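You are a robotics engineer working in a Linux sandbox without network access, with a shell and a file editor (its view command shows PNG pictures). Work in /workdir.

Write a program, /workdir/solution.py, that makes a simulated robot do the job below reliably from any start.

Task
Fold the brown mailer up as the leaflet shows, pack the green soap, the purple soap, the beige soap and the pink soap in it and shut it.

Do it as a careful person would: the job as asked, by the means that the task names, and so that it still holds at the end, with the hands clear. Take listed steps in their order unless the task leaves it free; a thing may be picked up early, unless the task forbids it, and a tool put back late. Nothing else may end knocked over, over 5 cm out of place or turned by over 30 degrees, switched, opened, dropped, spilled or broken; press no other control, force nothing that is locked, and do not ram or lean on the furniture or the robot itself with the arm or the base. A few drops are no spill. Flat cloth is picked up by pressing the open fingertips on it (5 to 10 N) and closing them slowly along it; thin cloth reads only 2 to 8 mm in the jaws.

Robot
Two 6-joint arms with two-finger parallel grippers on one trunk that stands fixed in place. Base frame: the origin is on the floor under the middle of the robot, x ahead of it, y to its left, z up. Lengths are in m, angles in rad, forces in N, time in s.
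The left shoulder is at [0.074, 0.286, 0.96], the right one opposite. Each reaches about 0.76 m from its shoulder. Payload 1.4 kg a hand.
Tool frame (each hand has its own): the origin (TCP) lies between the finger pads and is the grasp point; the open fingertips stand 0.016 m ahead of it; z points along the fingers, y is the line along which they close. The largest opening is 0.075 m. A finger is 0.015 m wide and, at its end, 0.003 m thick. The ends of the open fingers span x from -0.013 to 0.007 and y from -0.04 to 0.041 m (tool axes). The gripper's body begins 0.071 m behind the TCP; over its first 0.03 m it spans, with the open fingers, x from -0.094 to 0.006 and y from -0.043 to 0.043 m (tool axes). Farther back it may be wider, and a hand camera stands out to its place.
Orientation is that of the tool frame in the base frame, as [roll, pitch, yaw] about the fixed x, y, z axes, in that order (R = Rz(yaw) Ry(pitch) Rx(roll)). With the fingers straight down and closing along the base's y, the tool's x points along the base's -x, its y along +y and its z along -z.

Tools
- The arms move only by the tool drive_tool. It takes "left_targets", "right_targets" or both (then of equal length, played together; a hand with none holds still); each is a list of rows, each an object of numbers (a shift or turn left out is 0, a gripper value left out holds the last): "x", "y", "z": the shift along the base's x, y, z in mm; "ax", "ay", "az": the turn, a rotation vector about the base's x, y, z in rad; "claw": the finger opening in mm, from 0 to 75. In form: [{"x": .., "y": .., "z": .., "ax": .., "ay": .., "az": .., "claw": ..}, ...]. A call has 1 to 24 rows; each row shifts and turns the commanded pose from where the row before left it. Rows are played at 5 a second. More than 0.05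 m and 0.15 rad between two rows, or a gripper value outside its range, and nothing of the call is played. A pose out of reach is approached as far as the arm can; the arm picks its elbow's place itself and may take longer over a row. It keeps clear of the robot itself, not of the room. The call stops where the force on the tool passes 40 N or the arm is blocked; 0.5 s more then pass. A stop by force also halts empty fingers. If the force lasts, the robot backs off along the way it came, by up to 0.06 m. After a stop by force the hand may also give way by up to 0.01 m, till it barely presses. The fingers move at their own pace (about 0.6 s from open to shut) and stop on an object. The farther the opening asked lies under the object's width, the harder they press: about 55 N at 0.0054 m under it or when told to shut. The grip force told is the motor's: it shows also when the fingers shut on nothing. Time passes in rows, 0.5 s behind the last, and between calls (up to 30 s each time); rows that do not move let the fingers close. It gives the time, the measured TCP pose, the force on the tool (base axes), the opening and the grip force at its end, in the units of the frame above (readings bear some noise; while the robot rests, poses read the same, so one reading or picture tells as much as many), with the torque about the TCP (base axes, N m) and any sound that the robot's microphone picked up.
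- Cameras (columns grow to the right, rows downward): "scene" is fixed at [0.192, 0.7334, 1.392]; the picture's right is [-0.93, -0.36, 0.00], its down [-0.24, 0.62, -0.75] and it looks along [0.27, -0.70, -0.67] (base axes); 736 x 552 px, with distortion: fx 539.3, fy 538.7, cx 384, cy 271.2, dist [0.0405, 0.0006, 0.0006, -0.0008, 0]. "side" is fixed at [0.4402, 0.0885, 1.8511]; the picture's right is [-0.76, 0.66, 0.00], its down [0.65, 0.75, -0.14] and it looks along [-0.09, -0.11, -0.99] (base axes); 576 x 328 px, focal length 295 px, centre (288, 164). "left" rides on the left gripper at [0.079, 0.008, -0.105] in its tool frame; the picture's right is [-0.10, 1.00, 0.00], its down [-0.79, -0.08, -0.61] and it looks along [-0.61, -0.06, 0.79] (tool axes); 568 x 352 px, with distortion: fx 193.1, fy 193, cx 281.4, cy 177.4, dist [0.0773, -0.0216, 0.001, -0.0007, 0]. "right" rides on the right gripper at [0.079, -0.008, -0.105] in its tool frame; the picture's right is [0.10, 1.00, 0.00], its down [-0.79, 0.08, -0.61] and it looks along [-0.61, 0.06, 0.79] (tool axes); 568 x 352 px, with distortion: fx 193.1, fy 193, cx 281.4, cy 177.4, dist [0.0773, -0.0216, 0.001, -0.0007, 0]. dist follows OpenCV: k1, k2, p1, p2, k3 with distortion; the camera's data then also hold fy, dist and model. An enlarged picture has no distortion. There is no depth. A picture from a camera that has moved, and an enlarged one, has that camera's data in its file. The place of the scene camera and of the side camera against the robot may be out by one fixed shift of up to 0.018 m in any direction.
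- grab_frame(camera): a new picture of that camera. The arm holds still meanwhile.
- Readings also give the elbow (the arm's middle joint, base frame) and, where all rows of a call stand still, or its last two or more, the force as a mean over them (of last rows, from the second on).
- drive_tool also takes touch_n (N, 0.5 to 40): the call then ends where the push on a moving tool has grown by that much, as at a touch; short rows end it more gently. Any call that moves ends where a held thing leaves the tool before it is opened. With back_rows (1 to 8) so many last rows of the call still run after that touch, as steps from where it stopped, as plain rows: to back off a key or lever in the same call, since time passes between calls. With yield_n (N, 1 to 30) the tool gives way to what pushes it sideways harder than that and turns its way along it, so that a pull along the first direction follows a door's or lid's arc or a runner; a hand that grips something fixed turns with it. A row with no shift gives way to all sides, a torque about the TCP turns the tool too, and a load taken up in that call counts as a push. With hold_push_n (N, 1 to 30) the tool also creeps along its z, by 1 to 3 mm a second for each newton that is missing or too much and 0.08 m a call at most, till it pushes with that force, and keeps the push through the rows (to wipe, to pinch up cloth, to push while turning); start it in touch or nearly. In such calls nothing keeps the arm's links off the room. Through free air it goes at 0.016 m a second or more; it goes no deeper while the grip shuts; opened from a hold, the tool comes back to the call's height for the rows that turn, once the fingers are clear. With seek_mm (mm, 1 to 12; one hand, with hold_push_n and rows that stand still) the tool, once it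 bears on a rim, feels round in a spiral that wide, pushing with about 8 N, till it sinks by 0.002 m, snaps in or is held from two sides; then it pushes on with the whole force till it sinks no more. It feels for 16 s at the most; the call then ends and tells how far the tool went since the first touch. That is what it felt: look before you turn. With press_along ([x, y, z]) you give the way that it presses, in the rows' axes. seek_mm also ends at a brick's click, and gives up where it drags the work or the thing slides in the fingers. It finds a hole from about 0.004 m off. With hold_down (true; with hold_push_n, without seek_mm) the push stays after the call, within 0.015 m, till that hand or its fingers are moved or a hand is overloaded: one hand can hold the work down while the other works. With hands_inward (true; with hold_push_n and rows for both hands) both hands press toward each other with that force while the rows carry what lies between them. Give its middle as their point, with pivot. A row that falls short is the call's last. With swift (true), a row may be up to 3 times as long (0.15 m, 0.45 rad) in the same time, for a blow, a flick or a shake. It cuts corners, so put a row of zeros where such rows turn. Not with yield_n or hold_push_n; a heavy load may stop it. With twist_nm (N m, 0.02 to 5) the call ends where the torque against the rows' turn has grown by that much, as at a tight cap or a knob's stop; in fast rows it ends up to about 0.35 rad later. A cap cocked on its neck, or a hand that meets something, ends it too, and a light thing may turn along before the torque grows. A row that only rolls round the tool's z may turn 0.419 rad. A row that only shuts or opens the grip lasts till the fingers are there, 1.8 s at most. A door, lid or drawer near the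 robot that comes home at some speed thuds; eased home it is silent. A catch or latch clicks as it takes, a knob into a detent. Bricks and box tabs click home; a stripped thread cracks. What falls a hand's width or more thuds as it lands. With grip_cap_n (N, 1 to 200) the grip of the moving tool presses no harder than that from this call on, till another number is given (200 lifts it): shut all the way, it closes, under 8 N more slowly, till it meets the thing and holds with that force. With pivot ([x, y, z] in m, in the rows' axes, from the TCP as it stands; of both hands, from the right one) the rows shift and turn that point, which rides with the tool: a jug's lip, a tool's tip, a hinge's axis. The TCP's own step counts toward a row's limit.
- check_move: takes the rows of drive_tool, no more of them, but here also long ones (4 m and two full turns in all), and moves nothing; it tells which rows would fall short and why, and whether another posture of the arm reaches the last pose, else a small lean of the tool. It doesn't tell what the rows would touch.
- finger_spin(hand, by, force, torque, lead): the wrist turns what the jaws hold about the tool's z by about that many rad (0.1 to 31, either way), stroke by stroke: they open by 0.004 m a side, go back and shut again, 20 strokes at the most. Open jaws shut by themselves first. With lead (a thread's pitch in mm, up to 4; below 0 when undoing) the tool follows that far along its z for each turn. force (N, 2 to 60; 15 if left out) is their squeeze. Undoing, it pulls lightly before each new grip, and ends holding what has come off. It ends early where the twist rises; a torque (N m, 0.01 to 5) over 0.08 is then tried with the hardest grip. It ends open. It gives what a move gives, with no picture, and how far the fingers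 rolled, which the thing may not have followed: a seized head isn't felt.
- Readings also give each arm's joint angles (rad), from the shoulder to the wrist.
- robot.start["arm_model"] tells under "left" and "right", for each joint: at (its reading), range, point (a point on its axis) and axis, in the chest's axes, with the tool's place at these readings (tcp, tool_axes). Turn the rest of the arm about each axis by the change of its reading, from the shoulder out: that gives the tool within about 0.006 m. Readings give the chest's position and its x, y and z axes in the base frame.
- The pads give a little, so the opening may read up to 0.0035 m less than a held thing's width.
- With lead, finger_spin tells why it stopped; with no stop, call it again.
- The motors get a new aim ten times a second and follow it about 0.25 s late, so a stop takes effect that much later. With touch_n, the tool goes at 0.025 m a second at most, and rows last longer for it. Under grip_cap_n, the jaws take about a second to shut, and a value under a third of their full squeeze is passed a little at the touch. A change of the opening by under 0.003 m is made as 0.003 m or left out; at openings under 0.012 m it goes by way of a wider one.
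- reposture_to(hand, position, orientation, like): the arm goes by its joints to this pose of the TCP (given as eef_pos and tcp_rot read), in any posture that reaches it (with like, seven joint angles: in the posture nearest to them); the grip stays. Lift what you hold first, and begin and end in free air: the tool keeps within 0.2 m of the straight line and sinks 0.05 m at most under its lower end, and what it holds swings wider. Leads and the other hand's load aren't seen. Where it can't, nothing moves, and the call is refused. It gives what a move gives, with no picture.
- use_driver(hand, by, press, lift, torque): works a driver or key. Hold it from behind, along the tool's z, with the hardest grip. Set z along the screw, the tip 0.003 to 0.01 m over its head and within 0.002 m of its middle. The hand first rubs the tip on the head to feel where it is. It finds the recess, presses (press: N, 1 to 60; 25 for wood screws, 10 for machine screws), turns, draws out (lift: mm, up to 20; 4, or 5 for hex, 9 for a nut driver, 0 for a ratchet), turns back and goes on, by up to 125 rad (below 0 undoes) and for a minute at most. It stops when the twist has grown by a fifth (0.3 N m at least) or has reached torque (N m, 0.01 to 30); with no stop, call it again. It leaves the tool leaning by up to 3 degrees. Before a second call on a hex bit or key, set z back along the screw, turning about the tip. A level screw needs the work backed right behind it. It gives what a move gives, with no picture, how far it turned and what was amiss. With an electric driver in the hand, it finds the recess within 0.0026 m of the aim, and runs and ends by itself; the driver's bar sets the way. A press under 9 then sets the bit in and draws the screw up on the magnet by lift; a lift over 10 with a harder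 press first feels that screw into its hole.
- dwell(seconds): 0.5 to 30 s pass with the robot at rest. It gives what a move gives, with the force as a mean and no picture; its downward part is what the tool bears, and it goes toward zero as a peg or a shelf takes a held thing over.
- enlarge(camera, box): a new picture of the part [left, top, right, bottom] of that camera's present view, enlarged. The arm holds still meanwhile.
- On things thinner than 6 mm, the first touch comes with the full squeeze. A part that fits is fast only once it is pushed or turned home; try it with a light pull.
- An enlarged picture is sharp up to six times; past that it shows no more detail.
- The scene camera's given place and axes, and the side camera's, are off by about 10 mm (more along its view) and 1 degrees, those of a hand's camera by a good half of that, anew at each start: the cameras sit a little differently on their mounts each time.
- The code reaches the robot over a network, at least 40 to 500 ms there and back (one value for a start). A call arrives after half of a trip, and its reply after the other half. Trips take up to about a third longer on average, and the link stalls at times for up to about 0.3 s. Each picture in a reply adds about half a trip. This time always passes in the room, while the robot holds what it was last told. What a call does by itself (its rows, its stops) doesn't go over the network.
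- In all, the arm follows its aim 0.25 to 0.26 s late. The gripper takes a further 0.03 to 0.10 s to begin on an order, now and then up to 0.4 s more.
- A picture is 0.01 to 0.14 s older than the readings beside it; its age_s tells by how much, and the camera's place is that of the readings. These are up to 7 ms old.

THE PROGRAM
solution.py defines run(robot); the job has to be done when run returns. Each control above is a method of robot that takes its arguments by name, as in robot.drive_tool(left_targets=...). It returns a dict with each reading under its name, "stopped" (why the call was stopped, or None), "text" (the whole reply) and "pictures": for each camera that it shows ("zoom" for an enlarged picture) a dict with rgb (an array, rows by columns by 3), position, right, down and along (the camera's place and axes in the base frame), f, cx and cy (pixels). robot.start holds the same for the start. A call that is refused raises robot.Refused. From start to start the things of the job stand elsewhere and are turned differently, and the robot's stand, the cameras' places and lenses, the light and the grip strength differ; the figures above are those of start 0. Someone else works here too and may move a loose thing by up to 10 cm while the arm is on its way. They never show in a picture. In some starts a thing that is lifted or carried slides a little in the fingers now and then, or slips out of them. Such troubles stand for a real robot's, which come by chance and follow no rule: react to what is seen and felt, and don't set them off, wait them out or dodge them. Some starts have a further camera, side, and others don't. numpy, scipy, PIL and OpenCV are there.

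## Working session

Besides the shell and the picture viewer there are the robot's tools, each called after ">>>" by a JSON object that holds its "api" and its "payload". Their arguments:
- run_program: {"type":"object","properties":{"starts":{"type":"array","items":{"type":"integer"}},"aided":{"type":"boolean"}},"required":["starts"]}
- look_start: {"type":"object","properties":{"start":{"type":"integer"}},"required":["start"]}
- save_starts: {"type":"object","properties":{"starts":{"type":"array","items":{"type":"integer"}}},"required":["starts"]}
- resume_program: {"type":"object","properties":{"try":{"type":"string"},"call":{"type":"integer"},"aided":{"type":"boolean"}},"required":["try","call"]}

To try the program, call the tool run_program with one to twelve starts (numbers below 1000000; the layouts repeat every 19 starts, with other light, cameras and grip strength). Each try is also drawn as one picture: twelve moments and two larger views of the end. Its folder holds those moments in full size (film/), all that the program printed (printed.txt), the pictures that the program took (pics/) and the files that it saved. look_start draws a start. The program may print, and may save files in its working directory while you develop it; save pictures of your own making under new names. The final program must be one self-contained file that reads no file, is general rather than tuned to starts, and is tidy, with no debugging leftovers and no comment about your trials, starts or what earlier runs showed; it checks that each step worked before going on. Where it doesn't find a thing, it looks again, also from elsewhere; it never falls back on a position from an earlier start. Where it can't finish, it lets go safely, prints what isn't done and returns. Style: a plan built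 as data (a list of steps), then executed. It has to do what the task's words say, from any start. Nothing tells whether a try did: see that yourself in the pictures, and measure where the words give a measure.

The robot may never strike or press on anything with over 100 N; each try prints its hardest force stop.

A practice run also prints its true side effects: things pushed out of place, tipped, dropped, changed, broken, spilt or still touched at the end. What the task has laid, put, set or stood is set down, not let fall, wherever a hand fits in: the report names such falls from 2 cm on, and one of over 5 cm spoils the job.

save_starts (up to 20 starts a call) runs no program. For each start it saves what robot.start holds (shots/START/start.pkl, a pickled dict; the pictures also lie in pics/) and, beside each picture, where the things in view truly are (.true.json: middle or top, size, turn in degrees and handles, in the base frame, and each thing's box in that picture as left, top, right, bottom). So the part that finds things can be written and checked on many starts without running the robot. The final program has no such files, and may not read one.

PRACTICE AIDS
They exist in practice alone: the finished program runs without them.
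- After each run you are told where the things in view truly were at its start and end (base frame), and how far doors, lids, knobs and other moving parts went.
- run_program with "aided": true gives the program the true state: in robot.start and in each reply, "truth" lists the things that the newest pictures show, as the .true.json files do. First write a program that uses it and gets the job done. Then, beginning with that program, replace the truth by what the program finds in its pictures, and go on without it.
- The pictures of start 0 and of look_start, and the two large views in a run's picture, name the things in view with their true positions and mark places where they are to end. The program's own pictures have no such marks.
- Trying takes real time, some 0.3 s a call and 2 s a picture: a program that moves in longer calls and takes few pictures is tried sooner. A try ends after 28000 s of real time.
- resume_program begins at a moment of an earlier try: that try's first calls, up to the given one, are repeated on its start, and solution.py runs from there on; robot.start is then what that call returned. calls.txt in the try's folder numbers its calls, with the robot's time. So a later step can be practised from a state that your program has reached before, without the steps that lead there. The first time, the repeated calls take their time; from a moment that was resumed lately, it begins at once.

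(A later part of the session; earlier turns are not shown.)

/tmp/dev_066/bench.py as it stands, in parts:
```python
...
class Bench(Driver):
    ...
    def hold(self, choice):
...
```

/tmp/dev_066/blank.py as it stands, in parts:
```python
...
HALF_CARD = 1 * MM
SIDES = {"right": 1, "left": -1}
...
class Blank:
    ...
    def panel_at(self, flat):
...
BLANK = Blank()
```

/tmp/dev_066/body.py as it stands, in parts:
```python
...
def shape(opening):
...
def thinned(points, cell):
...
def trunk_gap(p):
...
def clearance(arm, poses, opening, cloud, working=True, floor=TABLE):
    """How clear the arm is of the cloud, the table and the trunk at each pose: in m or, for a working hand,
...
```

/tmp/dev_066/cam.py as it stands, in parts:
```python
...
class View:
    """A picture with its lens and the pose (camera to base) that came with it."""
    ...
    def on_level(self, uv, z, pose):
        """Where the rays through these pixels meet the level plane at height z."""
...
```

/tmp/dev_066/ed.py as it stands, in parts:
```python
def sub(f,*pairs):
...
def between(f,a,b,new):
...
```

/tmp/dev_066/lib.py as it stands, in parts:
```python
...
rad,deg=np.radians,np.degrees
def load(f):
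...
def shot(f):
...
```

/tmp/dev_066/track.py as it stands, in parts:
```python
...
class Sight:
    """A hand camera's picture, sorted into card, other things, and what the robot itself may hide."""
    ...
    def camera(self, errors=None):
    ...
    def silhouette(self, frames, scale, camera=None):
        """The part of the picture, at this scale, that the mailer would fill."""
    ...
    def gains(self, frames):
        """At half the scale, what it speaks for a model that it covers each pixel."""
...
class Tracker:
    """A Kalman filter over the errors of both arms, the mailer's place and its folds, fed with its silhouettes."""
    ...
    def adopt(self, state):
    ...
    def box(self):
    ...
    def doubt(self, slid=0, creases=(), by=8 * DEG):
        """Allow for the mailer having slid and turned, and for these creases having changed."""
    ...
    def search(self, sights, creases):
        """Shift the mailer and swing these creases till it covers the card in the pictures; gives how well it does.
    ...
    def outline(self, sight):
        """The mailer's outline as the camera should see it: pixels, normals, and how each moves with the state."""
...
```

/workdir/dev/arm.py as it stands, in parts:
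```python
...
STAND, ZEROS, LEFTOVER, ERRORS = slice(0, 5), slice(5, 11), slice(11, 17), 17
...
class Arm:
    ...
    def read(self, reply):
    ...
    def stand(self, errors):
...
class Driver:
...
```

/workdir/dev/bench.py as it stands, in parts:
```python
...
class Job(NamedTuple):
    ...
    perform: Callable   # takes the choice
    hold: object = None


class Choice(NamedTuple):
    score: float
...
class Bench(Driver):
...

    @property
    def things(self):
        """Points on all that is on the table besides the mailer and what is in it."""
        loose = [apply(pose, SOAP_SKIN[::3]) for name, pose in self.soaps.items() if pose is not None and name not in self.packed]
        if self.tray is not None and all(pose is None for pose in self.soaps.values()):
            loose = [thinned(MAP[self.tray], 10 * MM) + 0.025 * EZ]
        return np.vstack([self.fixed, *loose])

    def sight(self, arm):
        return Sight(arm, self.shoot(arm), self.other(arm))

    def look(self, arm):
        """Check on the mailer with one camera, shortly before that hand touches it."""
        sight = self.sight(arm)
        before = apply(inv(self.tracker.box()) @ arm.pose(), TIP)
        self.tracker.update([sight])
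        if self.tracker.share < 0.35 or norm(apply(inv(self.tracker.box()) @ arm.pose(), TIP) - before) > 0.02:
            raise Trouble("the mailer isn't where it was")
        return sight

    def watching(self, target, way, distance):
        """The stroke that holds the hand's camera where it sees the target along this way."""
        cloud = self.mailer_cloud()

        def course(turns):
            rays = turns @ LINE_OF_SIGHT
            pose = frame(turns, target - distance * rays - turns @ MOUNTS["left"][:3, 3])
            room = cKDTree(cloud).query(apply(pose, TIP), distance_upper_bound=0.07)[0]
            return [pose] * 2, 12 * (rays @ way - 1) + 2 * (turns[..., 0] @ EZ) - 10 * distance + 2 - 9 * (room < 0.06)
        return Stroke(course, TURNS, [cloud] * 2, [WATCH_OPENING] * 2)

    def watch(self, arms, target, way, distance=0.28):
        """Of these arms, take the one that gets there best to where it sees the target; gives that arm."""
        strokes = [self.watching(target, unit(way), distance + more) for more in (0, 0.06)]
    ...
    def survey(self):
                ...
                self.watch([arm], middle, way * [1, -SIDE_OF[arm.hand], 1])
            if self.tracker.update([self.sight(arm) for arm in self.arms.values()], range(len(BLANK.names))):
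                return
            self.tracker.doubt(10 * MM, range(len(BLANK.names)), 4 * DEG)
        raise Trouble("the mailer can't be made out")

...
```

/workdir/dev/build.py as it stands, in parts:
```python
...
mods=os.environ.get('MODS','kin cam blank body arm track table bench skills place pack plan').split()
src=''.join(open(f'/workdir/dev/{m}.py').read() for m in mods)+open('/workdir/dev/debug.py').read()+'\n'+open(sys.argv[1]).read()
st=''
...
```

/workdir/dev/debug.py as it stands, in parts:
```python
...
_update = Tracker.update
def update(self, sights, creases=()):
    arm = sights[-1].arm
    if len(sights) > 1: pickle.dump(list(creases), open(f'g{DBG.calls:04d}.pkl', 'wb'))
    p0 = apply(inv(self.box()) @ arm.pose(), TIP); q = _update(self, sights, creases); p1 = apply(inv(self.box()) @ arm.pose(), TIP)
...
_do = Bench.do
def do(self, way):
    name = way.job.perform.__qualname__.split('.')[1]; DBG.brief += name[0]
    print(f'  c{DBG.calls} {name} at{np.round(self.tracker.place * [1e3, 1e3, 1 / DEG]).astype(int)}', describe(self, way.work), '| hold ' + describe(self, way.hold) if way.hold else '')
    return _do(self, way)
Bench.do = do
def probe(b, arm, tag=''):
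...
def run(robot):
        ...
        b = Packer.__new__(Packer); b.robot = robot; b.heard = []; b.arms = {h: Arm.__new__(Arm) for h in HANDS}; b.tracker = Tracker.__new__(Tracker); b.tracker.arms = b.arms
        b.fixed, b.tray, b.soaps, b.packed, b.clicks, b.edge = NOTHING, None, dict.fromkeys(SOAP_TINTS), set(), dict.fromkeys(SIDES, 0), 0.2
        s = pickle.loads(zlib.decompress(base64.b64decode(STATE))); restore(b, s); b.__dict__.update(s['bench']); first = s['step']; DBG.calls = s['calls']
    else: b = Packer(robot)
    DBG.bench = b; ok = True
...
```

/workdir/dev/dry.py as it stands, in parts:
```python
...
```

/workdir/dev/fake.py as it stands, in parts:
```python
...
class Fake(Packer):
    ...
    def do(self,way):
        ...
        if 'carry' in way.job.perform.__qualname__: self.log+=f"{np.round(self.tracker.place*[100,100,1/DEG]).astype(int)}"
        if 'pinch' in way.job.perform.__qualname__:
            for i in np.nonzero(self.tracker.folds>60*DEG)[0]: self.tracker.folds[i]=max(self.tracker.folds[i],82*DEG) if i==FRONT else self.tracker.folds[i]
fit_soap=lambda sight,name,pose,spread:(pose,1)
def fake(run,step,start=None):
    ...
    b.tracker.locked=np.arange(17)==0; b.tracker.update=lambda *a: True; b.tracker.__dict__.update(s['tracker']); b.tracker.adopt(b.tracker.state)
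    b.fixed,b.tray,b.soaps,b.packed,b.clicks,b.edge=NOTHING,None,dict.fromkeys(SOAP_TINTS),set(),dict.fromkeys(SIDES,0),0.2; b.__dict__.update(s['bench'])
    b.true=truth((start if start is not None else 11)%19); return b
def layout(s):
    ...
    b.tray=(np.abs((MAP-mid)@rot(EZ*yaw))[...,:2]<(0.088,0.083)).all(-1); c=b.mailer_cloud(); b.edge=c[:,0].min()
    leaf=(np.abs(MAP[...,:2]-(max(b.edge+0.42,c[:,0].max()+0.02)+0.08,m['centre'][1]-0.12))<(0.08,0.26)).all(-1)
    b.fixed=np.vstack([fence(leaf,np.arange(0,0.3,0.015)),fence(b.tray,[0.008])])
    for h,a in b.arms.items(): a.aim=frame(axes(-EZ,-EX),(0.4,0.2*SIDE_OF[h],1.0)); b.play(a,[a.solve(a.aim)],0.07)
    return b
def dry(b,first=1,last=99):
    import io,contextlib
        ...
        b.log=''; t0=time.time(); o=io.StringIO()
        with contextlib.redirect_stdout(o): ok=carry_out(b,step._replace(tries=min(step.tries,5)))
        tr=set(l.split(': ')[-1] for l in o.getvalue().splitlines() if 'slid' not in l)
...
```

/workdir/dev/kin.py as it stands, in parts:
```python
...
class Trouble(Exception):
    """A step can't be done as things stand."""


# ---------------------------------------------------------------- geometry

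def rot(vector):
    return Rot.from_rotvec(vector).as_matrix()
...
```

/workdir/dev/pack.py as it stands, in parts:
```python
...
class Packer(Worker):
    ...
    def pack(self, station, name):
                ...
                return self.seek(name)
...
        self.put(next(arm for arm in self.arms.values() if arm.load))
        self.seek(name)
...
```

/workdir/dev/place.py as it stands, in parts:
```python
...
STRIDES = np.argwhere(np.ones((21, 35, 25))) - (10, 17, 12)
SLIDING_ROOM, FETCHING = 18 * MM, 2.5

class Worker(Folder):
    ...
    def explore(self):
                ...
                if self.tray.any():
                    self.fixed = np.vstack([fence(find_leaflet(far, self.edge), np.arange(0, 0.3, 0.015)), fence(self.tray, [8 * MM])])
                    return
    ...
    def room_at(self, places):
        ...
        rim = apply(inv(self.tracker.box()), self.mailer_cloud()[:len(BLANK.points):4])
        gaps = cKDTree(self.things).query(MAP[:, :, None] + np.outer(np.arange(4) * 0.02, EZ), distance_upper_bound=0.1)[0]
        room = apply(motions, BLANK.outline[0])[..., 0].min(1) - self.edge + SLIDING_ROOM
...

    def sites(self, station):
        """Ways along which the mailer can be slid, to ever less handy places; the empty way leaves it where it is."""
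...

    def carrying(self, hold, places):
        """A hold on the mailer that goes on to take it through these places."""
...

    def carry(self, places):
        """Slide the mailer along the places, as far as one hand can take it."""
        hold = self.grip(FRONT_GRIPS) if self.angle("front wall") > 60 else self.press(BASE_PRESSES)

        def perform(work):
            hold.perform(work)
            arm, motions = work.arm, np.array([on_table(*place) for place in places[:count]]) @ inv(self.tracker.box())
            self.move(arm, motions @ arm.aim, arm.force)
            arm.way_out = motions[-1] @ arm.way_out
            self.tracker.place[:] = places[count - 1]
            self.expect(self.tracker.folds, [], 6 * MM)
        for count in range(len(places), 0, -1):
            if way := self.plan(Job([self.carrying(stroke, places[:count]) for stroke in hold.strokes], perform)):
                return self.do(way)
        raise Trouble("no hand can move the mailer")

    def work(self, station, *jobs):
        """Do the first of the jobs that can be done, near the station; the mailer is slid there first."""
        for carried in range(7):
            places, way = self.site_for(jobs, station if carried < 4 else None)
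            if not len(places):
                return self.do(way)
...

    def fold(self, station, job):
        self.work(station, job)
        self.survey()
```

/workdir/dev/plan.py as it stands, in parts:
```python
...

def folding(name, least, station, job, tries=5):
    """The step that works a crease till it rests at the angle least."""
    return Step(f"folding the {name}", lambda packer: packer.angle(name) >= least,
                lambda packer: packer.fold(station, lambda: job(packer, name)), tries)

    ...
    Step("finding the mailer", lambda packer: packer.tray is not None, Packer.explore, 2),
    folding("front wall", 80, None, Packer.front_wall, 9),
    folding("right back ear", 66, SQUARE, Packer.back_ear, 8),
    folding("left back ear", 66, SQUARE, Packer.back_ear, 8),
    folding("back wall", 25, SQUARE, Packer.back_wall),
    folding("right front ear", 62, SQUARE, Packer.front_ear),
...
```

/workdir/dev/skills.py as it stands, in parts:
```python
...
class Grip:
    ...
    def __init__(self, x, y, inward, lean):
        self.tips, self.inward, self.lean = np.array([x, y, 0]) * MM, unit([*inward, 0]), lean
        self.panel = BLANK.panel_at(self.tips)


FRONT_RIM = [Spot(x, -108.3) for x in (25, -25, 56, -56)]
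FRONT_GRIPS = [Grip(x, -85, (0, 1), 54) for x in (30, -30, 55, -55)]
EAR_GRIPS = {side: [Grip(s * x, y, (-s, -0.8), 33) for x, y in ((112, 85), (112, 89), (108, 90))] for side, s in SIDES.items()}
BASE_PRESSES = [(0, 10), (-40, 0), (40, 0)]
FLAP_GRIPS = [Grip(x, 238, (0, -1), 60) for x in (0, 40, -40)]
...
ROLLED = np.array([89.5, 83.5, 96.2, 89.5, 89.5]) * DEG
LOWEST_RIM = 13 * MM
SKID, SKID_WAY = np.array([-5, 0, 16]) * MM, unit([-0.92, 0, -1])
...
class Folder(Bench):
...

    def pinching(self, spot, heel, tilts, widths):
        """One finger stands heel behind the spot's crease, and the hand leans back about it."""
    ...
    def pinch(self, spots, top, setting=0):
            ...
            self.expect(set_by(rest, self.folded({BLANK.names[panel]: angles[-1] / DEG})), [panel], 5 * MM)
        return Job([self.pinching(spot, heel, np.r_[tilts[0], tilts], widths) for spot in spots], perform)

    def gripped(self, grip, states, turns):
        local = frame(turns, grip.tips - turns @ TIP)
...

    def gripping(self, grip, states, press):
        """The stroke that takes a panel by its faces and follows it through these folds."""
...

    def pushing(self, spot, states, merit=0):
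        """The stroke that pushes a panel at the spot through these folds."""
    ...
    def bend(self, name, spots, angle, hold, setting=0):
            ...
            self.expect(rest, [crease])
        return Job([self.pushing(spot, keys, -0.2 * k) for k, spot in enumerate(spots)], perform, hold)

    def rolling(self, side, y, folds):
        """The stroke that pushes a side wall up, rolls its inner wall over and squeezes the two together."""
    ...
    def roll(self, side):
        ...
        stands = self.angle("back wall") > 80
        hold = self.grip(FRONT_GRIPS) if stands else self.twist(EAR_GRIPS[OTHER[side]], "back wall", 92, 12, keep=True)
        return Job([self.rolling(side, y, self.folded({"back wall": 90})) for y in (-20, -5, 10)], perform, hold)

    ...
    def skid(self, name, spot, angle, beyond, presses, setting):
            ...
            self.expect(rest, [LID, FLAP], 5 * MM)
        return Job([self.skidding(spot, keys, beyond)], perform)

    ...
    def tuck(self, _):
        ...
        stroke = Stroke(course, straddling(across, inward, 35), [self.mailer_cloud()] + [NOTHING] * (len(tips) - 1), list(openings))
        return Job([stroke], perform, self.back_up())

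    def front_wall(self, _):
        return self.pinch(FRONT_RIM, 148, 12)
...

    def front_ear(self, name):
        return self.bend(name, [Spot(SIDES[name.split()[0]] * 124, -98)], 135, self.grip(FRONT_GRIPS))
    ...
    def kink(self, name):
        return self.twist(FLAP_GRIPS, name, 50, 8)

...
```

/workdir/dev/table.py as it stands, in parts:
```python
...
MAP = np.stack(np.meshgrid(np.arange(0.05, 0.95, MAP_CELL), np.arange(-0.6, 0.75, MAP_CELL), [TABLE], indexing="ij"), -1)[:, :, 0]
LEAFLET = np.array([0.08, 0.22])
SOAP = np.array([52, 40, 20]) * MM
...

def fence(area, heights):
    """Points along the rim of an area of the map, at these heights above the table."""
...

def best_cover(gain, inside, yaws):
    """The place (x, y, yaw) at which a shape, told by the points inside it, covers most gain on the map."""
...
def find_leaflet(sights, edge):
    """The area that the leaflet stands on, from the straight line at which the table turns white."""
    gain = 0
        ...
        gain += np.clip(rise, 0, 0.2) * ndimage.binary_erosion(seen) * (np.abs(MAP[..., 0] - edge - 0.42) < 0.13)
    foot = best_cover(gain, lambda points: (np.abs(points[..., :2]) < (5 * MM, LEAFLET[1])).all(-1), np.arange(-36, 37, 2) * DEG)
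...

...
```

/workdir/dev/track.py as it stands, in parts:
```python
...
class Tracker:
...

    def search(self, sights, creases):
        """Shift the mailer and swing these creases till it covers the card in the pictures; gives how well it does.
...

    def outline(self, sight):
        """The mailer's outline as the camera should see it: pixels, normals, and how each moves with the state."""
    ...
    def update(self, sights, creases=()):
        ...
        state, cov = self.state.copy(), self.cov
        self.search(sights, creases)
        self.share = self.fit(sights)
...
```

```bash
cd /workdir && cut -c1-170 runs/067_start13/log.txt | head -60; grep -n "pinch" -A4 runs/067_start13/log.txt | cut -c1-170 | tail -42
```

```text
== 0 s0 c0 t0 real0 cpu1 finding the mailer
  c20 survey 0.99 d33.3 M(482,269,0,-96,0)
== 1 s1 c24 t27 real22 cpu3 folding the front wall
  c24 carry at[480 266 -97] l s3.2 z[  0   0 -10] x[  3 -10   0] 
  c26 look l 0.96 d2.2
  c39 survey 0.98 d28.8 M(469,240,0,-94,0)
  c39 pinch at[462 238 -95] l s0.7 z[  3   0 -10] x[10  0  3] 
  c42 look l 0.94 d2.3
  c52 . up tip[ 54.8 -71.3  17.3] w57.3 g5 F[  0  -1 -21] fw=0(46)
  c59 survey 0.98 d3.0 fw=18
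== 1 s2 c59 t94 real90 cpu8 folding the front wall
  c59 carry at[461 239 -95] l s3.1 z[  0   0 -10] x[ 9 -5  0] 
  c61 look l 0.95 d2.2
  c73 survey 0.80 d76.8 low=32(0) lwg=101 M(451,221,0,-90,0)
  c73 carry at[443 220 -90] l s3.1 z[  0   0 -10] x[ 9 -5  0] 
  c76 look l 0.95 d2.4
  c89 survey 0.84 d70.8 low=28(-0) lwg=98 M(458,233,0,-90,0)
  c89 carry at[451 232 -90] l s3.1 z[  0   0 -10] x[ 9 -5  0] 
  c91 look l 0.96 d1.8
  c104 survey 0.87 d114.2 low=0(0) lwg=107 M(462,240,0,-91,0)
  c104 carry at[456 238 -91] l s3.1 z[  2  -1 -10] x[ 8 -5  3] 
  c106 look l 0.95 d0.6
  c119 survey 0.89 d137.9 M(466,238,0,-90,0)
  c119 carry at[459 236 -90] l s3.1 z[  0   0 -10] x[ 9 -5  0] 
  c121 look l 0.94 d1.8
  c132 survey 0.89 d137.4 M(470,237,0,-90,0)
  c132 carry at[463 236 -90] l s3.1 z[  0   0 -10] x[ 9 -5  0] 
  c134 look l 0.94 d1.6
  c147 survey 0.11 d0.1 M(459,222,0,-87,0)
  c152 survey 0.97 d26.8 lwg=1
  c152 carry at[452 221 -87] l s3.1 z[  0   0 -10] x[10 -3  0] 
  c156 look l 0.91 d1.5
  c169 survey 0.98 d25.0 M(451,232,0,-87,0)
folding the front wall: the mailer doesn't come to where it is wanted
  c173 survey 0.98 d1.8
== 1 s3 c173 t290 real294 cpu27 folding the front wall
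  c173 carry at[445 231 -88] l s3.1 z[  0   0 -10] x[ 9 -5  0] 
  c177 look l 0.95 d1.1
  c190 survey 0.97 d29.2 fw=13(19)
  c190 carry at[443 232 -87] l s3.1 z[  0   0 -10] x[ 9 -5  0] 
  c194 look l 0.92 d1.7
  c208 survey 0.97 d27.0 fw=16(19)
  c208 carry at[444 232 -87] l s3.1 z[  0   0 -10] x[ 9 -5  0] 
  c212 look l 0.95 d1.5
  c226 survey 0.97 d27.3 M(452,236,0,-87,0)
  c226 carry at[444 235 -87] l s3.1 z[  0   0 -10] x[ 9 -5  0] 
  c230 look l 0.93 d1.8
  c244 survey 0.98 d26.2
  c244 carry at[445 235 -86] l s3.1 z[  0   0 -10] x[ 9 -5  0] 
  c248 look l 0.95 d1.7
  c261 survey 0.97 d26.0
  c261 carry at[445 236 -86] l s3.1 z[  0   0 -10] x[ 9 -5  0] 
  c265 look l 0.95 d1.7
  c279 survey 0.98 d25.9
  c279 carry at[445 236 -85] l s3.1 z[  0   0 -10] x[ 9 -5  0] 
  c283 look l 0.95 d1.8
  c296 survey 0.97 d26.6 M(453,239,0,-85,0)
folding the front wall: the mailer doesn't come to where it is wanted
  c300 survey 0.98 d0.8
== 1 s4 c300 t545 real555 cpu45 folding the front wall
7:  c39 pinch at[462 238 -95] l s0.7 z[  3   0 -10] x[10  0  3] 
8-  c42 look l 0.94 d2.3
9-  c52 . up tip[ 54.8 -71.3  17.3] w57.3 g5 F[  0  -1 -21] fw=0(46)
10-  c59 survey 0.98 d3.0 fw=18
11-== 1 s2 c59 t94 real90 cpu8 folding the front wall
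--
120:  c598 pinch at[459 231 -71] l s0.4 z[ 6  0 -8] x[-8  0 -6] 
121-  c602 look l 0.81 d1.9
122-  c609 . up tip[ 54.5 -58.4  20.9] w52.6 g0 F[  0   2 -17] fw=19(77)
123-  c617 survey 0.97 d1.4 fw=37
124-== 1 s7 c617 t1152 real1221 cpu90 folding the front wall
--
137:  c686 pinch at[478 287 -70] l s1.6 z[  2   0 -10] x[10  0  2] 
138-  c690 look l 0.54 d0.7
139-  c700 . up tip[ 22.2 -64.7  15.4] w52.3 g0 F[  0   1 -15] fw=-2(75)
140-  c707 survey 0.88 d4.5 fw=38(39) lfe=-2
141-== 1 s8 c707 t1338 real1431 cpu104 folding the front wall
--
160:  c812 pinch at[468 268 -64] l s0.5 z[ 6  0 -8] x[-8  0 -6] 
161-  c817 look l 0.61 d0.2 rbe=-3(0)
162-  c824 . up tip[ 53.  -49.8  19.8] w50.3 g0 F[  1   1 -17] fw=24(88)
163-  c832 survey 0.89 d1.2 fw=46(46) rfe=-0(0) rwtT=198 riw=165 liw=93(-0)
164-== 1 s9 c832 t1597 real1709 cpu122 folding the front wall
--
171:  c867 pinch at[468 290 -66] l s1.8 z[  1   0 -10] x[10  0  1] 
172-  c871 look l 0.40 d0.5 fw=1(22) M(460,287,4,-66,4)
173-  c881 . up tip[-28.6 -74.7  15.9] w51.1 g0 F[  0   3 -14] fw=1(14) M(459,287,0,-67,0)
174-  c888 survey 0.90 d4.9 fw=18(20) M(472,290,0,-66,0)
175-== 1 s10 c888 end
```

```bash
cd /workdir && cat > /tmp/a.py <<'E'
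__name__='x'; exec(open('/workdir/dev/maps.py').read())
b=layout(11); b.fixed=NOTHING; b.tray=None
name,job=stage(b,9)
def lim(b,st,arm):
    poses,merit=st.course(st.turns); poses=np.array(poses); keep=b.tracker.place.copy()
    q=arm.solve(poses); cl=np.array([clearance(arm,at,op,sc) for at,op,sc in zip(poses,st.openings,st.scenes)])
    tr=trunk_gap(apply(arm.strained(poses[1:],-st.press*EZ),shape(st.openings[-1]).hull)).min((0,2))
    return q,cl,tr
b.tracker.place[:]=0.45,0.1,-90*DEG
st=job().hold.strokes[2]; q,cl,tr=lim(b,st,b.arms['left']); 
print([(i//2*3-33,i%2,round(float(c),1)) for i,c in enumerate(cl.min(0)) if c>0.3])
idx=[i for i in range(len(st.turns)) if cl.min(0)[i]>=1]
for x,y,a in [(0.34,0.1,-90),(0.34,0.2,-90),(0.34,0.1,-60),(0.34,0.2,-60),(0.34,0.1,-30),(0.34,0.2,-30),(0.34,0.1,-120),(0.34,0.2,-120)]:
    b.tracker.place[:]=x,y,a*DEG; st=job().hold.strokes[2]; q,cl,tr=lim(b,st,b.arms['left'])
    for i in idx[:1]+idx[-1:]: print((x,y,a),i,'q0',np.round(q[0,i]/DEG).astype(int),'qe',np.round(q[-1,i]/DEG).astype(int),'cl',cl[:,i],'tr',round(tr[i]/MM))
E
python3 /tmp/a.py
```

```text
[(-3, 1, 0.5), (0, 1, 1.2), (3, 1, 1.4), (6, 1, 0.3)]
(0.34, 0.1, -90) 23 q0 [-11  42  83  60 -11  -3] qe [-25  18 164 -54  10  -7] cl [5.  1.2 1.2 1.2] tr 0
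(0.34, 0.1, -90) 25 q0 [-11  38  89  55 -11  -4] qe [-25  22 166 -63  10  -7] cl [5.  1.8 1.8 1.4] tr 0
(0.34, 0.2, -90) 23 q0 [ 3 41 85 62 -9 11] qe [  4  16 168 -56 -13  11] cl [5.  1.2 1.2 1.2] tr 0
(0.34, 0.2, -90) 25 q0 [  3  37  90  57 -10  11] qe [  5  21 170 -65 -14  10] cl [5.  1.8 1.8 1.4] tr 0
(0.34, 0.1, -60) 23 q0 [ -5  24 112  45 -12 -27] qe [-45  12 160 -22  45 -49] cl [5.  1.2 1.2 0. ] tr 0
(0.34, 0.1, -60) 25 q0 [ -5  21 116  42 -10 -28] qe [-47  14 161 -27  48 -50] cl [5.  1.8 1.8 0. ] tr 0
(0.34, 0.2, -60) 23 q0 [ 12  26 109  49 -11 -10] qe [-17  10 176 -53  27 -22] cl [5.  1.2 1.2 0. ] tr -20
(0.34, 0.2, -60) 25 q0 [ 12  23 113  45 -10 -11] qe [-19  17 178 -64  29 -22] cl [5.  1.8 1.8 0. ] tr -21
(0.34, 0.1, -30) 23 q0 [ -5   4 137  34 -10 -57] qe [ -58   27  132   42   49 -115] cl [5.  1.2 1.2 0. ] tr 0
(0.34, 0.1, -30) 25 q0 [ -7   2 139  33  -7 -60] qe [ -60   29  131   45   51 -119] cl [5.  1.8 1.5 0. ] tr 0
(0.34, 0.2, -30) 23 q0 [ 18   8 133  38 -11 -34] qe [-41  10 157  12  52 -88] cl [5.  1.2 1.2 0. ] tr 0
(0.34, 0.2, -30) 25 q0 [ 17   4 136  36  -9 -36] qe [-43  13 156  14  55 -92] cl [5.  1.8 1.5 0. ] tr 0
(0.34, 0.1, -120) 23 q0 [-20  59  52  78  -9  18] qe [-13  23 151 -43 -23  19] cl [5.  1.2 1.2 1.2] tr 55
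(0.34, 0.1, -120) 25 q0 [-20  54  60  72 -10  18] qe [-12  25 153 -50 -25  18] cl [5.  1.8 1.8 1.4] tr 53
(0.34, 0.2, -120) 23 q0 [-8 52 65 73 -7 30] qe [  9  21 149 -30 -39  37] cl [5.  1.2 1.2 1.2] tr 61
(0.34, 0.2, -120) 25 q0 [-7 49 70 69 -8 30] qe [ 10  23 151 -35 -41  37] cl [5.  1.8 1.8 1.4] tr 60
```

```bash
cd /workdir && cat > /tmp/a.py <<'E'
import sys; sys.path.insert(0,'/workdir/dev')
from lib import *
s=pickle.load(open('shots/0/start.pkl','rb')); v=View(s['pictures']['scene'])
f=v.on_level([(219,322),(343,200)],TABLE,v.pose); t=v.on_level([(85,153),(266,47)],TABLE,v.pose); c=v.pose[:3,3]; n=unit(f[1]-f[0]); print(f,norm(f[1]-f[0]))
for a,b in zip(f,t):
    d=b-c; p=c+d*((a-c)@n)/(d@n); print(p-a,deg(np.arctan2(norm((p-a)[:2]),(p-a)[2])))
E
python3 /tmp/a.py
```

```text
[[ 0.66  0.26  0.74]
 [ 0.62 -0.13  0.74]] 0.3980098826667873
[ 0.17 -0.02  0.27] 32.38176091637823
[ 0.15 -0.02  0.29] 26.69843870453766
```

```bash
cd /workdir && python3 - <<'E'
import sys; sys.path.insert(0,'/workdir/dev')
from ed import *
sub('kin.py','''    """A step can't be done as things stand."""
''','''    """A step can't be done as things stand."""


class OutOfReach(Trouble):
    """There is no place at which the hands could do a job."""
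''')
# leaflet
sub('table.py','LEAFLET = np.array([0.08, 0.22])','LEAFLET_REACH, LEAFLET_LEAN = 0.21, 0.45',
'"""The area that the leaflet stands on, from','"""Points on the leaning leaflet, from','(5 * MM, LEAFLET[1])','(5 * MM, LEAFLET_REACH)',
'''    return (np.abs(apply(inv(on_table(*foot)), MAP)[..., :2] - (LEAFLET[0], 0)) < LEAFLET + (0, 0.04)).all(-1)''',
'''    along = np.arange(-LEAFLET_REACH - 0.05, LEAFLET_REACH + 0.05, 0.01)
    return apply(on_table(*foot), [(LEAFLET_LEAN * up, y, up) for up in np.arange(0, 0.3, 0.012) for y in along])''')
between('table.py','def fence(','def best_cover','''def rim_of(area):
    return thinned(MAP[area & ~ndimage.binary_erosion(area)], 8 * MM)


''')
sub('place.py','fence(find_leaflet(far, self.edge), np.arange(0, 0.3, 0.015)), fence(self.tray, [8 * MM])','find_leaflet(far, self.edge), rim_of(self.tray) + 8 * MM * EZ','np.arange(4) * 0.02','np.arange(9) * 0.02')
sub('fake.py','''    leaf=(np.abs(MAP[...,:2]-(max(b.edge+0.42,c[:,0].max()+0.02)+0.08,m['centre'][1]-0.12))<(0.08,0.26)).all(-1)
    b.fixed=np.vstack([fence(leaf,np.arange(0,0.3,0.015)),fence(b.tray,[0.008])])''','''    leaf=apply(on_table(max(b.edge+0.41,c[:,0].max()+0.02),m['centre'][1]-0.12,0),[(LEAFLET_LEAN*up,y,up) for up in np.arange(0,0.3,0.012) for y in np.arange(-0.26,0.26,0.01)])
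    b.fixed=np.vstack([leaf,rim_of(b.tray)+0.008*EZ])''',"b.fixed,b.tray,b.soaps","b.swung=set(); b.fixed,b.tray,b.soaps")
sub('debug.py',"        b.fixed, b.tray, b.soaps","        b.swung = set(); b.fixed, b.tray, b.soaps",'def update(self, sights, creases=()):','def update(self, sights, creases=None):','pickle.dump(list(creases),','pickle.dump(creases,')
# tracker
between('track.py','    def search(self','    def outline(','''    def search(self, sights, swung):
        """Shift the mailer and swing its creases till it covers the card in the pictures.
        What is far from what was expected needs the more evidence, the surer that was."""
        expected, spread = self.state[self.MAILER].copy(), np.sqrt(np.abs(np.diag(self.cov)[self.MAILER]))
        spread = np.maximum(spread, np.r_[5 * MM, 5 * MM, np.full(len(spread) - 2, 2 * DEG)])
        seen = [(sight, sight.camera(), sight.gains(self.frames())) for sight in sights]
        wide, loose = ([], []) if swung is None else ([i for i in swung if not self.locked[i]], np.nonzero(~self.locked)[0])

        def worth(x):
            frames = BLANK.frames(on_table(*x[:3]), x[3:])
            covered = sum(gain[sight.silhouette(frames, 0.5, camera) > 0].sum() for sight, camera, gain in seen)
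            return covered - 45 * np.log1p(((x - expected) / spread) ** 2).sum()
        best, most = expected, worth(expected)
        for step, creases, swings in ((16, [], ()), (6, wide, np.arange(0, 170, 14)), (3, loose, (-8, -4, 4, 8)), (1.5, loose, (-3, 3))):
            for _ in range(4):
                begun = best
                for i in [0, 1, 2] + [3 + crease for crease in creases]:
                    values = best[i] + step * np.array([-3, -2, -1, 1, 2, 3]) * (MM if i < 2 else 0.5 * DEG)
                    for value in values if i < 3 else np.array(swings) * DEG + best[i] * (step < 6):
                        tried = np.where(np.arange(len(best)) == i, value, best)
                        if (found := worth(tried)) > most:
                            best, most = tried, found
                if np.all(best[:3] == begun[:3]):
                    break
        jumps = np.r_[np.zeros(2 * ERRORS), np.minimum(np.abs(best - expected), 3 * spread)]
        self.state[self.MAILER], self.cov = best, self.cov + np.diag(jumps ** 2)

''')
sub('track.py','def update(self, sights, creases=()):','def update(self, sights, swung=None):','self.search(sights, creases)','self.search(sights, swung)')
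sub('bench.py','''    hold: object = None


class Choice''','''    bends: tuple = ()   # the creases that it may change
    hold: object = None


class Choice''','''dict.fromkeys(SIDES, 0)
''','''dict.fromkeys(SIDES, 0)
        self.swung = set()      # the creases that may have changed since the last survey
''','''self.arms.values()], range(len(BLANK.names))):
                return
            self.tracker.doubt(10 * MM, range(len(BLANK.names)), 4 * DEG)
''','''self.arms.values()], sorted(self.swung)):
                return self.swung.clear()
            self.swung.update(np.nonzero(self.tracker.folds > 10 * DEG)[0])
            self.tracker.doubt(10 * MM, self.swung, 4 * DEG)
''','''    def do(self, way):
        if way.hold:
''','''    def do(self, way):
        self.swung.update(way.job.bends)
        if way.hold:
            self.swung.update(way.job.hold.bends)
''')
sub('skills.py','''for spot in spots], perform)

    def gripped''','''for spot in spots], perform, [panel])

    def gripped''','for k, spot in enumerate(spots)], perform, hold)','for k, spot in enumerate(spots)], perform, [crease], hold)',
'for y in (-20, -5, 10)], perform, hold)','for y in (-20, -5, 10)], perform, SIDE_PARTS[side] + [FRONT, BACK], hold)',
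'beyond)], perform)','beyond)], perform, [LID, FLAP])','Job([stroke], perform, self.back_up())','Job([stroke], perform, [LID, FLAP], self.back_up())')
between('skills.py','    def gripping(self','    def pushing(','''    def gripping(self, grip, states, press, merit=0):
        """The stroke that takes a panel by its faces and follows it through these folds."""
        def course(turns):
            poses = self.gripped(grip, states, turns)
            return [backed(poses[0], GRIP_LEAVE), *poses], merit + turns[..., 2] @ grip.inward
        scenes = [self.mailer_cloud(), *(self.mailer_cloud(folds)[BLANK.skin_owner != grip.panel] for folds in states)]
        openings = [GRIP_OPENING] * 2 + [4 * MM] * (len(states) - 1)
        turns = straddling(EZ, grip.inward, grip.lean, 3)
        return Stroke(course, turns, scenes, openings, (grip, states[-1]), press, len(states) * (len(states) > 1))

    def grip(self, grips, press=HOLDING_PUSH):
        """Hold the mailer down by a panel's faces."""
        def perform(work):
            self.grasp(work)
            self.move(work.arm, work.arm.aim, -press * EZ)
        return Job([self.gripping(grip, [self.tracker.folds], press) for grip in grips], perform, grips[0].creases)

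    def twist(self, grips, name, angles, press, keep=False):
        """Bend a crease to the greatest of the angles that can be had, by a grip on a panel that it carries."""
        def perform(work):
            self.grasp(work)
            arm, (grip, bent), before = work.arm, work.stroke.about, self.tracker.folds.copy()
            bent = self.folded({name: bent[BLANK.index[name]] / DEG})
            self.move(arm, self.gripped(grip, np.linspace(before, bent, 12), work.turn), np.linspace(0, -press, 12)[:, None] * EZ)
            self.probe(arm, 'twisted')
            left = bent if keep else set_by(before, bent)
            arm.way_out = backed(self.gripped(grip, [left], work.turn)[0], GRIP_LEAVE)
            if not keep:
                self.call("dwell", seconds=6)
                self.move(arm, self.gripped(grip, np.linspace(bent, left, 8), work.turn), np.linspace(-press, -2, 8)[:, None] * EZ)
            self.expect(left, grip.creases, 5 * MM)
        strokes = [self.gripping(grip, np.linspace(self.tracker.folds, self.folded({name: angle}), 3), press, (angle - max(angles)) / 12)
                   for angle in angles for grip in grips]
        return Job(strokes, perform, np.concatenate([grip.creases for grip in grips]))

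    def pressing(self, x, y, press):
        """The stroke that stands the open fingertips on the flat card, to both sides of the place x, y (mm)."""
        place = np.array([x * MM, y * MM, HALF_CARD])

        def course(turns):
            pose = self.tracker.box() @ touching(turns, place, -EZ)
            feet = np.abs(place) + np.abs(turns[..., 1]) * WATCH_OPENING / 2
            return [shifted(backed(pose, 0.012), 0.012 * EZ), pose], np.where((feet[..., 0] < 0.08) & (feet[..., 1] < 0.1), -turns[..., 2, 2], -9)
        turns = np.vstack([straddling(rot(EZ * way) @ EX, -EZ, 45, 15) for way in np.arange(0, 180, 15) * DEG])
        cloud = self.mailer_cloud()
        return Stroke(course, turns, [cloud[cloud[:, 2] > TABLE + 4 * MM]] * 2, [WATCH_OPENING] * 2, None, press)

    def press(self, places, press=HOLDING_PUSH):
        """Hold the flat card down with the fingertips."""
        def perform(work):
            self.arrive(work)
            self.move(work.arm, work.poses()[1], pace=0.008)
            self.move(work.arm, shifted(work.arm.aim, self.land(work.arm) * EZ), -press * EZ)
        return Job([self.pressing(x, y, press) for x, y in places], perform)

''')
sub('skills.py','''        self.panel = BLANK.panel_at(self.tips)
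''','''        self.panel = BLANK.panel_at(self.tips)
        self.creases = np.nonzero(BLANK.carries[:, self.panel])[0]
''','"back wall", 92, 12, keep=True)','"back wall", [92], 10, keep=True)','FLAP_GRIPS, name, 50, 8)','FLAP_GRIPS, name, [50], 8)',
'BASE_PRESSES = [(0, 10), (-40, 0), (40, 0)]','BASE_PRESSES = [(0, 10), (-40, 10), (40, 10), (-40, 25), (40, 25)]')
between('skills.py','    def front_wall(','    def front_ear(','''    def raise_front_wall(self, name):
        return self.bend(name, FRONT_RIM, 148, self.press(BASE_PRESSES, 16), 8) if self.angle(name) > 14 else None

    def pinch_front_wall(self, _):
        return self.pinch(FRONT_RIM, 148, 12)

    def raise_back_ear(self, name):
        s = SIDES[name.split()[0]]
        hold = self.press([(0, 80), (-s * 40, 80), (0, 40), (-s * 40, 40)])
        return self.bend(name, [Spot(s * 136, 77)], 145, hold) if self.angle(name) > 14 else None

    def pinch_back_ear(self, name):
        return self.pinch([Spot(SIDES[name.split()[0]] * 136, 77)], 145)

    def back_wall(self, name):
        angles = [angle for angle in (50, 60, 70, 80, 92) if angle > 1.5 * self.angle(name) + 18]
        return self.twist(EAR_GRIPS["left"] + EAR_GRIPS["right"], name, angles, 8)

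''')
between('place.py','    def sites(self','    def carrying(','''    @property
    def can_be_gripped(self):
        return self.angle("front wall") > 60

    def sites(self, station):
        """Ways along which the mailer can be slid, to ever less handy places; the empty way leaves it where it is."""
        cells = STRIDES if self.can_be_gripped else STRIDES[STRIDES[:, 2] == 0]
        room, strides = self.room_at(self.tracker.place + cells * STRIDE), norm(cells)
        cells = cells[room >= np.minimum(room[strides == 0] + MM * (strides - 2), SLIDING_ROOM)]
        places, here, tree = self.tracker.place + cells * STRIDE, norm(cells).argmin(), cKDTree(cells)
        far, came = dijkstra(tree.sparse_distance_matrix(tree, 1.8, output_type="coo_matrix"), indices=here, return_predecessors=True)
        cost = 0.2 * far + FETCHING * (far > 0) + (0 if station is None else norm((places - station) / STRIDE))
        for _ in range(40):
            way = [cost.argmin()]
            if cost[way[0]] == np.inf:
                return
            cost[(norm(cells - cells[way[0]]) < 1.9) & ((far > 0) | (way[0] == here))] = np.inf
            while way[0] != here:
                way.insert(0, came[way[0]])
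            yield places[way[1:]]

    def site_for(self, jobs, station):
        """The way to the handiest place at which one of the jobs can be done, and how it is done there."""
        here = self.tracker.place.copy()
        for places in self.sites(station):
            self.tracker.place[:] = [here, *places][-1]
            way = next(filter(None, map(self.plan, filter(None, (make() for make in jobs)))), None)
            self.tracker.place[:] = here
            if way:
                return places, way
        raise OutOfReach("the hands can't get at it")

''')
between('place.py','    def carry(self','    def work(','''    def carry(self, places):
        """Slide the mailer along the places, as far as one hand can take it."""
        hold = self.grip(FRONT_GRIPS, 3) if self.can_be_gripped else self.press(BASE_PRESSES[:3], 9)

        def perform(work):
            hold.perform(work)
            arm, motions = work.arm, np.array([on_table(*place) for place in places[:count]]) @ inv(self.tracker.box())
            poses = np.array([arm.aim, *(motions @ arm.aim)])
            drags = TABLE_FRICTION * work.stroke.press * unit(np.diff(apply(poses, TIP), axis=0))
            self.move(arm, poses, arm.force + np.vstack([drags[:1], drags]), settle=3, within=4 * MM)
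            self.probe(arm, f'carried miss{arm.miss() / MM}')
            short = arm.miss() * [1, 1, 0]
            arm.aim, arm.way_out = shifted(arm.aim, short), shifted(motions[-1] @ arm.way_out, short)
            self.tracker.place[:] = places[count - 1] + short
            self.expect(self.tracker.folds, [], 6 * MM)
        for count in range(len(places), 0, -1):
            if way := self.plan(Job([self.carrying(stroke, places[:count]) for stroke in hold.strokes], perform, hold.bends)):
                return self.do(way)
        raise OutOfReach("no hand can move the mailer")

''')
sub('place.py','SLIDING_ROOM, FETCHING = 18 * MM, 2.5','SLIDING_ROOM, FETCHING, TABLE_FRICTION = 18 * MM, 2.5, 0.35','''    def fold(self, station, job):
        self.work(station, job)''','''    def fold(self, station, *jobs):
        self.work(station, *jobs)''')
sub('pack.py','''            self.work(station, lambda: self.packing(name), lambda: self.shifting(name))
''','''            try:
                self.work(station, lambda: self.packing(name))
            except OutOfReach:
                self.work(None, lambda: self.shifting(name))
''')
sub('plan.py','def folding(name, least, station, job, tries=5):','def folding(name, least, station, *jobs, tries=5):','"""The step that works a crease till it rests at the angle least."""','"""The step that works a crease, by the first of the jobs that can be done, till it rests at the angle least."""',
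'packer.fold(station, lambda: job(packer, name)), tries)','packer.fold(station, *(functools.partial(job, packer, name) for job in jobs)), tries)',
'Packer.front_wall, 9)','Packer.raise_front_wall, Packer.pinch_front_wall, tries=9)','Packer.back_ear, 8)','Packer.raise_back_ear, Packer.pinch_back_ear, tries=8)','"back wall", 25','"back wall", 40')
E
cat > /tmp/a.py <<'E'
import sys,os,time,copy; sys.path.insert(0,'/workdir/dev'); os.environ['MODS']='kin cam blank body arm track table'
from lib import *
np.set_printoptions(precision=1)
def redo(run,c,swung):
    arms={h:Arm.__new__(Arm) for h in HANDS}; fs=[glob.glob(f'runs/{run}/c{k:04d}_*.pkl')[0] for k in (c-1,c)]; S=[]
    for f in fs:
        d=shot(f)
        for h in HANDS: arms[h].__dict__.update(copy.deepcopy(d['state']['arms'][h]))
        S.append(Sight(arms[d['hand']],View(d['pic']),arms[OTHER[d['hand']]]))
    tr=Tracker.__new__(Tracker); tr.arms=arms; tr.__dict__.update(copy.deepcopy(d['state']['tracker'])); tr.adopt(tr.state)
    m=[x for x in d['truth'] if x['name']=='brown mailer'][0]; p0=tr.place*[1e3,1e3,1/DEG]; t0=time.time(); ok=tr.update(S,swung)
    print(c,p0,ok,f'{tr.share:.2f}',tr.place*[1e3,1e3,1/DEG],m['centre'][:2],m['yaw'],np.round(tr.folds/DEG).astype(int),f'{time.time()-t0:.1f}s')
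if __name__=='__main__':
    for c in (39,73): redo('067_start13',c,[])
    redo('067_start13',832,[1])
E
cp /tmp/a.py dev/redo.py; python3 /tmp/a.py; (python3 dev/dry.py 13 7 6 15 > /tmp/d1.txt 2>&1 &); timeout 500 python3 dev/dry.py 11 0 ; cat /tmp/d1.txt
```

```text
39 [440.5 225.6 -96.8] True 0.98 [462.  238.3 -94.5] [0.469, 0.24] -94.0 [ 0 -1  0  0  0  0  0  0  0  0  0  0  0  0  0  0  0] 0.3s
73 [460.7 239.  -54.6] True 0.98 [443.3 220.5 -90.4] [0.451, 0.221] -90.0 [ 0 18  0  0  0  0  0  0  0  0  0  0  0  0  0  0  0] 0.4s
832 [468.5 268.2 -63.9] True 0.84 [468.9 268.8 -64.2] [0.477, 0.27] -64.0 [  0  46   0   0   0  -2  35   5 193 167   0   0  -1   2  -1  90   0] 0.2s
L11: 1 pinch:l1.9 bend:l2.9 bend:l4.0 bend:l4.0 bend:l4.0 (16s) | FAILED folding the front wall [  37.3   15.4 -109. ]
L0: 1 pinch:l2.1 bend:r1.7 bend:r4.0 bend:r4.0 bend:r4.0 (14s) | FAILED folding the front wall [ 33.9  20.4 -64. ]
L13: 1 carry:l3.2[ 44  27 -96] pinch:l1.6 bend:r2.0 bend:r4.1 bend:r4.1 bend:r4.1 (14s) | FAILED folding the front wall [ 44.2  26.9 -96. ]
L7: 1 !{"the hands can't get at it"} | 
```

```bash
cd /workdir && pkill -f dry.py; python3 - <<'E'
import sys; sys.path.insert(0,'/workdir/dev')
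from ed import *
between('skills.py','    def pinching(self','    def gripped(','''    def pinching(self, spot, tilt):
        """One finger stands on the spot's rim, the other one behind its crease, and the hand leans back about that one."""
        rest, heel = self.tracker.folds[spot.panel], 67 * MM - spot.length
        foot, tilts = np.array([0, heel, HALF_CARD]), np.r_[-2, np.linspace(-2, tilt, 5)] * DEG
        across = np.arcsin(np.sin(rest) + heel / spot.length * np.sin(tilts))
        widths = heel * np.cos(tilts) + spot.length * np.cos(across) + np.where(np.arange(6), -MM, 7 * MM)

        def course(turns):
            poses = [about(foot + 2 * MM * EY, -EX, tilt) @ touching(turns, foot - EY * width / 2, -EZ) for tilt, width in zip(tilts, widths)]
            above = shifted(poses[0], EZ * (0.015 + spot.length * np.sin(rest)))
            return self.tracker.box() @ spot.root @ np.array([above, *poses]), tilt / 6 - 4 * turns[..., 2, 2] - 10
        scene = without(self.mailer_cloud()[BLANK.skin_owner != spot.panel], apply(self.tracker.box() @ spot.root, foot), 0.07)
        return Stroke(course, straddling(EY, -EZ, 35), [scene] * 7, [widths[0], *widths], (tilts + across)[-1], 20)

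    def pinch(self, name):
        """Pry a flat panel up so far that a finger fits under it."""
        def perform(work):
            self.arrive(work)
            arm, poses, widths = work.arm, work.poses(), work.stroke.openings
            self.move(arm, poses[1], pace=0.008)
            poses = shifted(poses, self.land(arm) * EZ)
            self.move(arm, poses[2], -9 * EZ, claws=widths[2] - 5 * MM, grip_cap_n=9)
            self.set_claw(arm, arm.claw)
            self.move(arm, poses[2], -20 * EZ)
            self.set_claw(arm, widths[2] - 14 * MM, grip_cap_n=6)
            self.move(arm, poses[2:], -20 * EZ)
            self.probe(arm, 'up')
            self.move(arm, poses[-2:1:-1], -7 * EZ, claws=widths[0])
            self.leave(arm, poses[0])
            self.expect(set_by(self.tracker.folds, self.folded({name: work.stroke.about / DEG})), [BLANK.index[name]], 5 * MM)
        if self.angle(name) < PRIED:
            return Job([self.pinching(spot, tilt) for spot in RIMS[name] for tilt in (34, 40)], perform, [BLANK.index[name]])

''')
between('skills.py','    def raise_front_wall(','    def back_wall(','''    def front_wall(self, name):
        if self.angle(name) >= PRIED:
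            return self.bend(name, RIMS[name], 148, self.press(BASE_PRESSES, 16), 8)

    def back_ear(self, name):
        if self.angle(name) >= PRIED:
            return self.bend(name, RIMS[name], 142, self.press([(x, y) for x in (0, -40 * SIDES[name.split()[0]]) for y in (80, 40)]))

''')
sub('skills.py','FRONT_RIM = [Spot(x, -108.3) for x in (25, -25, 56, -56)]','RIMS = {"front wall": [Spot(x, -108.3) for x in (25, -25, 56, -56)], "right back ear": [Spot(136, 77)], "left back ear": [Spot(-136, 77)]}',
'LOWEST_RIM = 13 * MM','LOWEST_RIM, PRIED = 13 * MM, 14.6')
sub('place.py','''    @property
    def can_be_gripped(self):
        return self.angle("front wall") > 60
''','''    def handles(self):
        """The grips by which the mailer can be carried."""
        if self.angle("front wall") > 60:
            return FRONT_GRIPS
        return [grip for side in SIDES for grip in EAR_GRIPS[side] if self.angle(f"{side} back ear") > 60]
''','STRIDES if self.can_be_gripped else','STRIDES if self.handles() else','self.grip(FRONT_GRIPS, 3) if self.can_be_gripped else','self.grip(self.handles(), 3) if self.handles() else')
between('plan.py','def folding(','def rolling(','''def folding(name, least, station, *jobs, tries=5):
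    """The step that works a crease till it rests at the angle least."""
    return Step(f"folding the {name}", lambda packer: packer.angle(name) >= least,
                lambda packer: packer.fold(station, *(functools.partial(job, packer, name) for job in jobs)), tries)


def raise_handle(packer):
    """The flat blank can only be dragged; a raised wall or ear lets the hands turn it, too."""
    jobs = [(job, name) for name in RIMS for job in (Packer.front_wall if "wall" in name else Packer.back_ear, Packer.pinch)]
    packer.fold(None, *(functools.partial(job, packer, name) for job, name in jobs))


''')
sub('plan.py','''    folding("front wall", 80, None, Packer.raise_front_wall, Packer.pinch_front_wall, tries=9),
''','''    Step("raising a panel to hold the blank by", Packer.handles, raise_handle, 12),
    folding("front wall", 79, SQUARE, Packer.front_wall, Packer.pinch, tries=8),
''','Packer.raise_back_ear, Packer.pinch_back_ear','Packer.back_ear, Packer.pinch')
sub('fake.py',"""        if 'pinch' in way.job.perform.__qualname__:
            for i in np.nonzero(self.tracker.folds>60*DEG)[0]: self.tracker.folds[i]=max(self.tracker.folds[i],82*DEG) if i==FRONT else self.tracker.folds[i]
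""","""        if self.tracker.folds[FRONT]>70*DEG: self.tracker.folds[FRONT]=max(self.tracker.folds[FRONT],85*DEG)
""","step._replace(tries=min(step.tries,5))","step._replace(act=once(step.act))","def dry(","""def once(act):
    def f(b):
        if b.stuck: raise Trouble('again')
        try: act(b)
        except OutOfReach: b.stuck=1; raise
    return f
Fake.stuck=0
def dry(""")
E
(python3 dev/dry.py 13 7 6 15 > /tmp/d1.txt 2>&1 &); timeout 560 python3 dev/dry.py 11 0 ; cat /tmp/d1.txt
```

```text
L11: 1 pinch:l2.3 bend:l3.1 | 2 | 3 carry:r3.0[ 37   7 -89] pinch:l2.4 bend:r3.8 | 4 pinch:l2.7 bend:l3.8 | 5 twist:l-0.3 twist:l1.8 | 6 bend:r3.8 | 7 bend:l4.1 | 8 carry:r3.0[ 41   9 -89] bend:r2.6 | 9 roll:r2.8 | 10 bend:l3.3 | 11 roll:l2.8 | L13: 1 pinch:l2.7 bend:r2.9 | 2 !{'no hand can move the mailer', 'again'} | FAILED folding the front wall [ 48.2  26.9 -96. ]
L7: 1 pinch:l2.8 bend:r3.3 | 2 carry:l1.5[ 33  38 -63] pinch:l2.3 bend:r0.6 | 3 | 4 carry:l2.4[ 29  28 -73] pinch:l2.8 bend:l3.6 | 5 twist:l-1.3 twist:l0.2 twist:l0.3 twist:l0.3 twist:l0.3 | FAILED folding the back wall [ 28.6  27.8 -73. ]
L6: 1 pinch:l0.6 pinch:l2.6 pinch:l2.5 carry:l3.1[ 48  34 -87] bend:r2.3 (10s) | 2 | Traceback (most recent call last):
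  File "/workdir/dev/dry.py", line 3, in <module>
    print(f'L{s}: ',end=''); dry(layout(s))
                             ~~~^^^^^^^^^^^
  File "<string>", line 62, in dry
  File "/workdir/dev/plan.py", line 70, in carry_out
    step.act(packer)
    ~~~~~~~~^^^^^^^^
  File "<string>", line 54, in f
  File "/workdir/dev/plan.py", line 34, in <lambda>
    return Step(f"packing the {name}", lambda packer: name in packer.packed, lambda packer: packer.pack(PACKING, name), 8)
                                                                                            ~~~~~~~~~~~^^^^^^^^^^^^^^^
  File "/workdir/dev/pack.py", line 148, in pack
    self.work(station, lambda: self.packing(name))
    ~~~~~~~~~^^^^^^^^^^^^^^^^^^^^^^^^^^^^^^^^^^^^^
  File "/workdir/dev/place.py", line 130, in work
    return self.do(way)
           ~~~~~~~^^^^^
  File "<string>", line 30, in do
  File "/workdir/dev/bench.py", line 266, in do
    way.job.perform(way.work)
    ~~~~~~~~~~~~~~~^^^^^^^^^^
  File "/workdir/dev/pack.py", line 97, in take
    self.soaps[name], _ = fit_soap(self.sight(arm), name, self.soaps[name], NEARBY)
                          ~~~~~~~~^^^^^^^^^^^^^^^^^^^^^^^^^^^^^^^^^^^^^^^^^^^^^^^^^
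  File "/workdir/dev/table.py", line 89, in fit_soap
    gain = (2 * coloured(sight, SOAP_TINTS[name], least) - 1) * (1 - sight.hidden)
                ~~~~~~~~^^^^^^^^^^^^^^^^^^^^^^^^^^^^^^^^
  File "/workdir/dev/table.py", line 81, in coloured
    along, aside = np.moveaxis((sight.tints - sight.card_tint - WHITE) @ [[way[0], -way[1]], [way[1], way[0]]], -1, 0)
                                ^^^^^^^^^^^
AttributeError: type object 'S' has no attribute 'tints'
```

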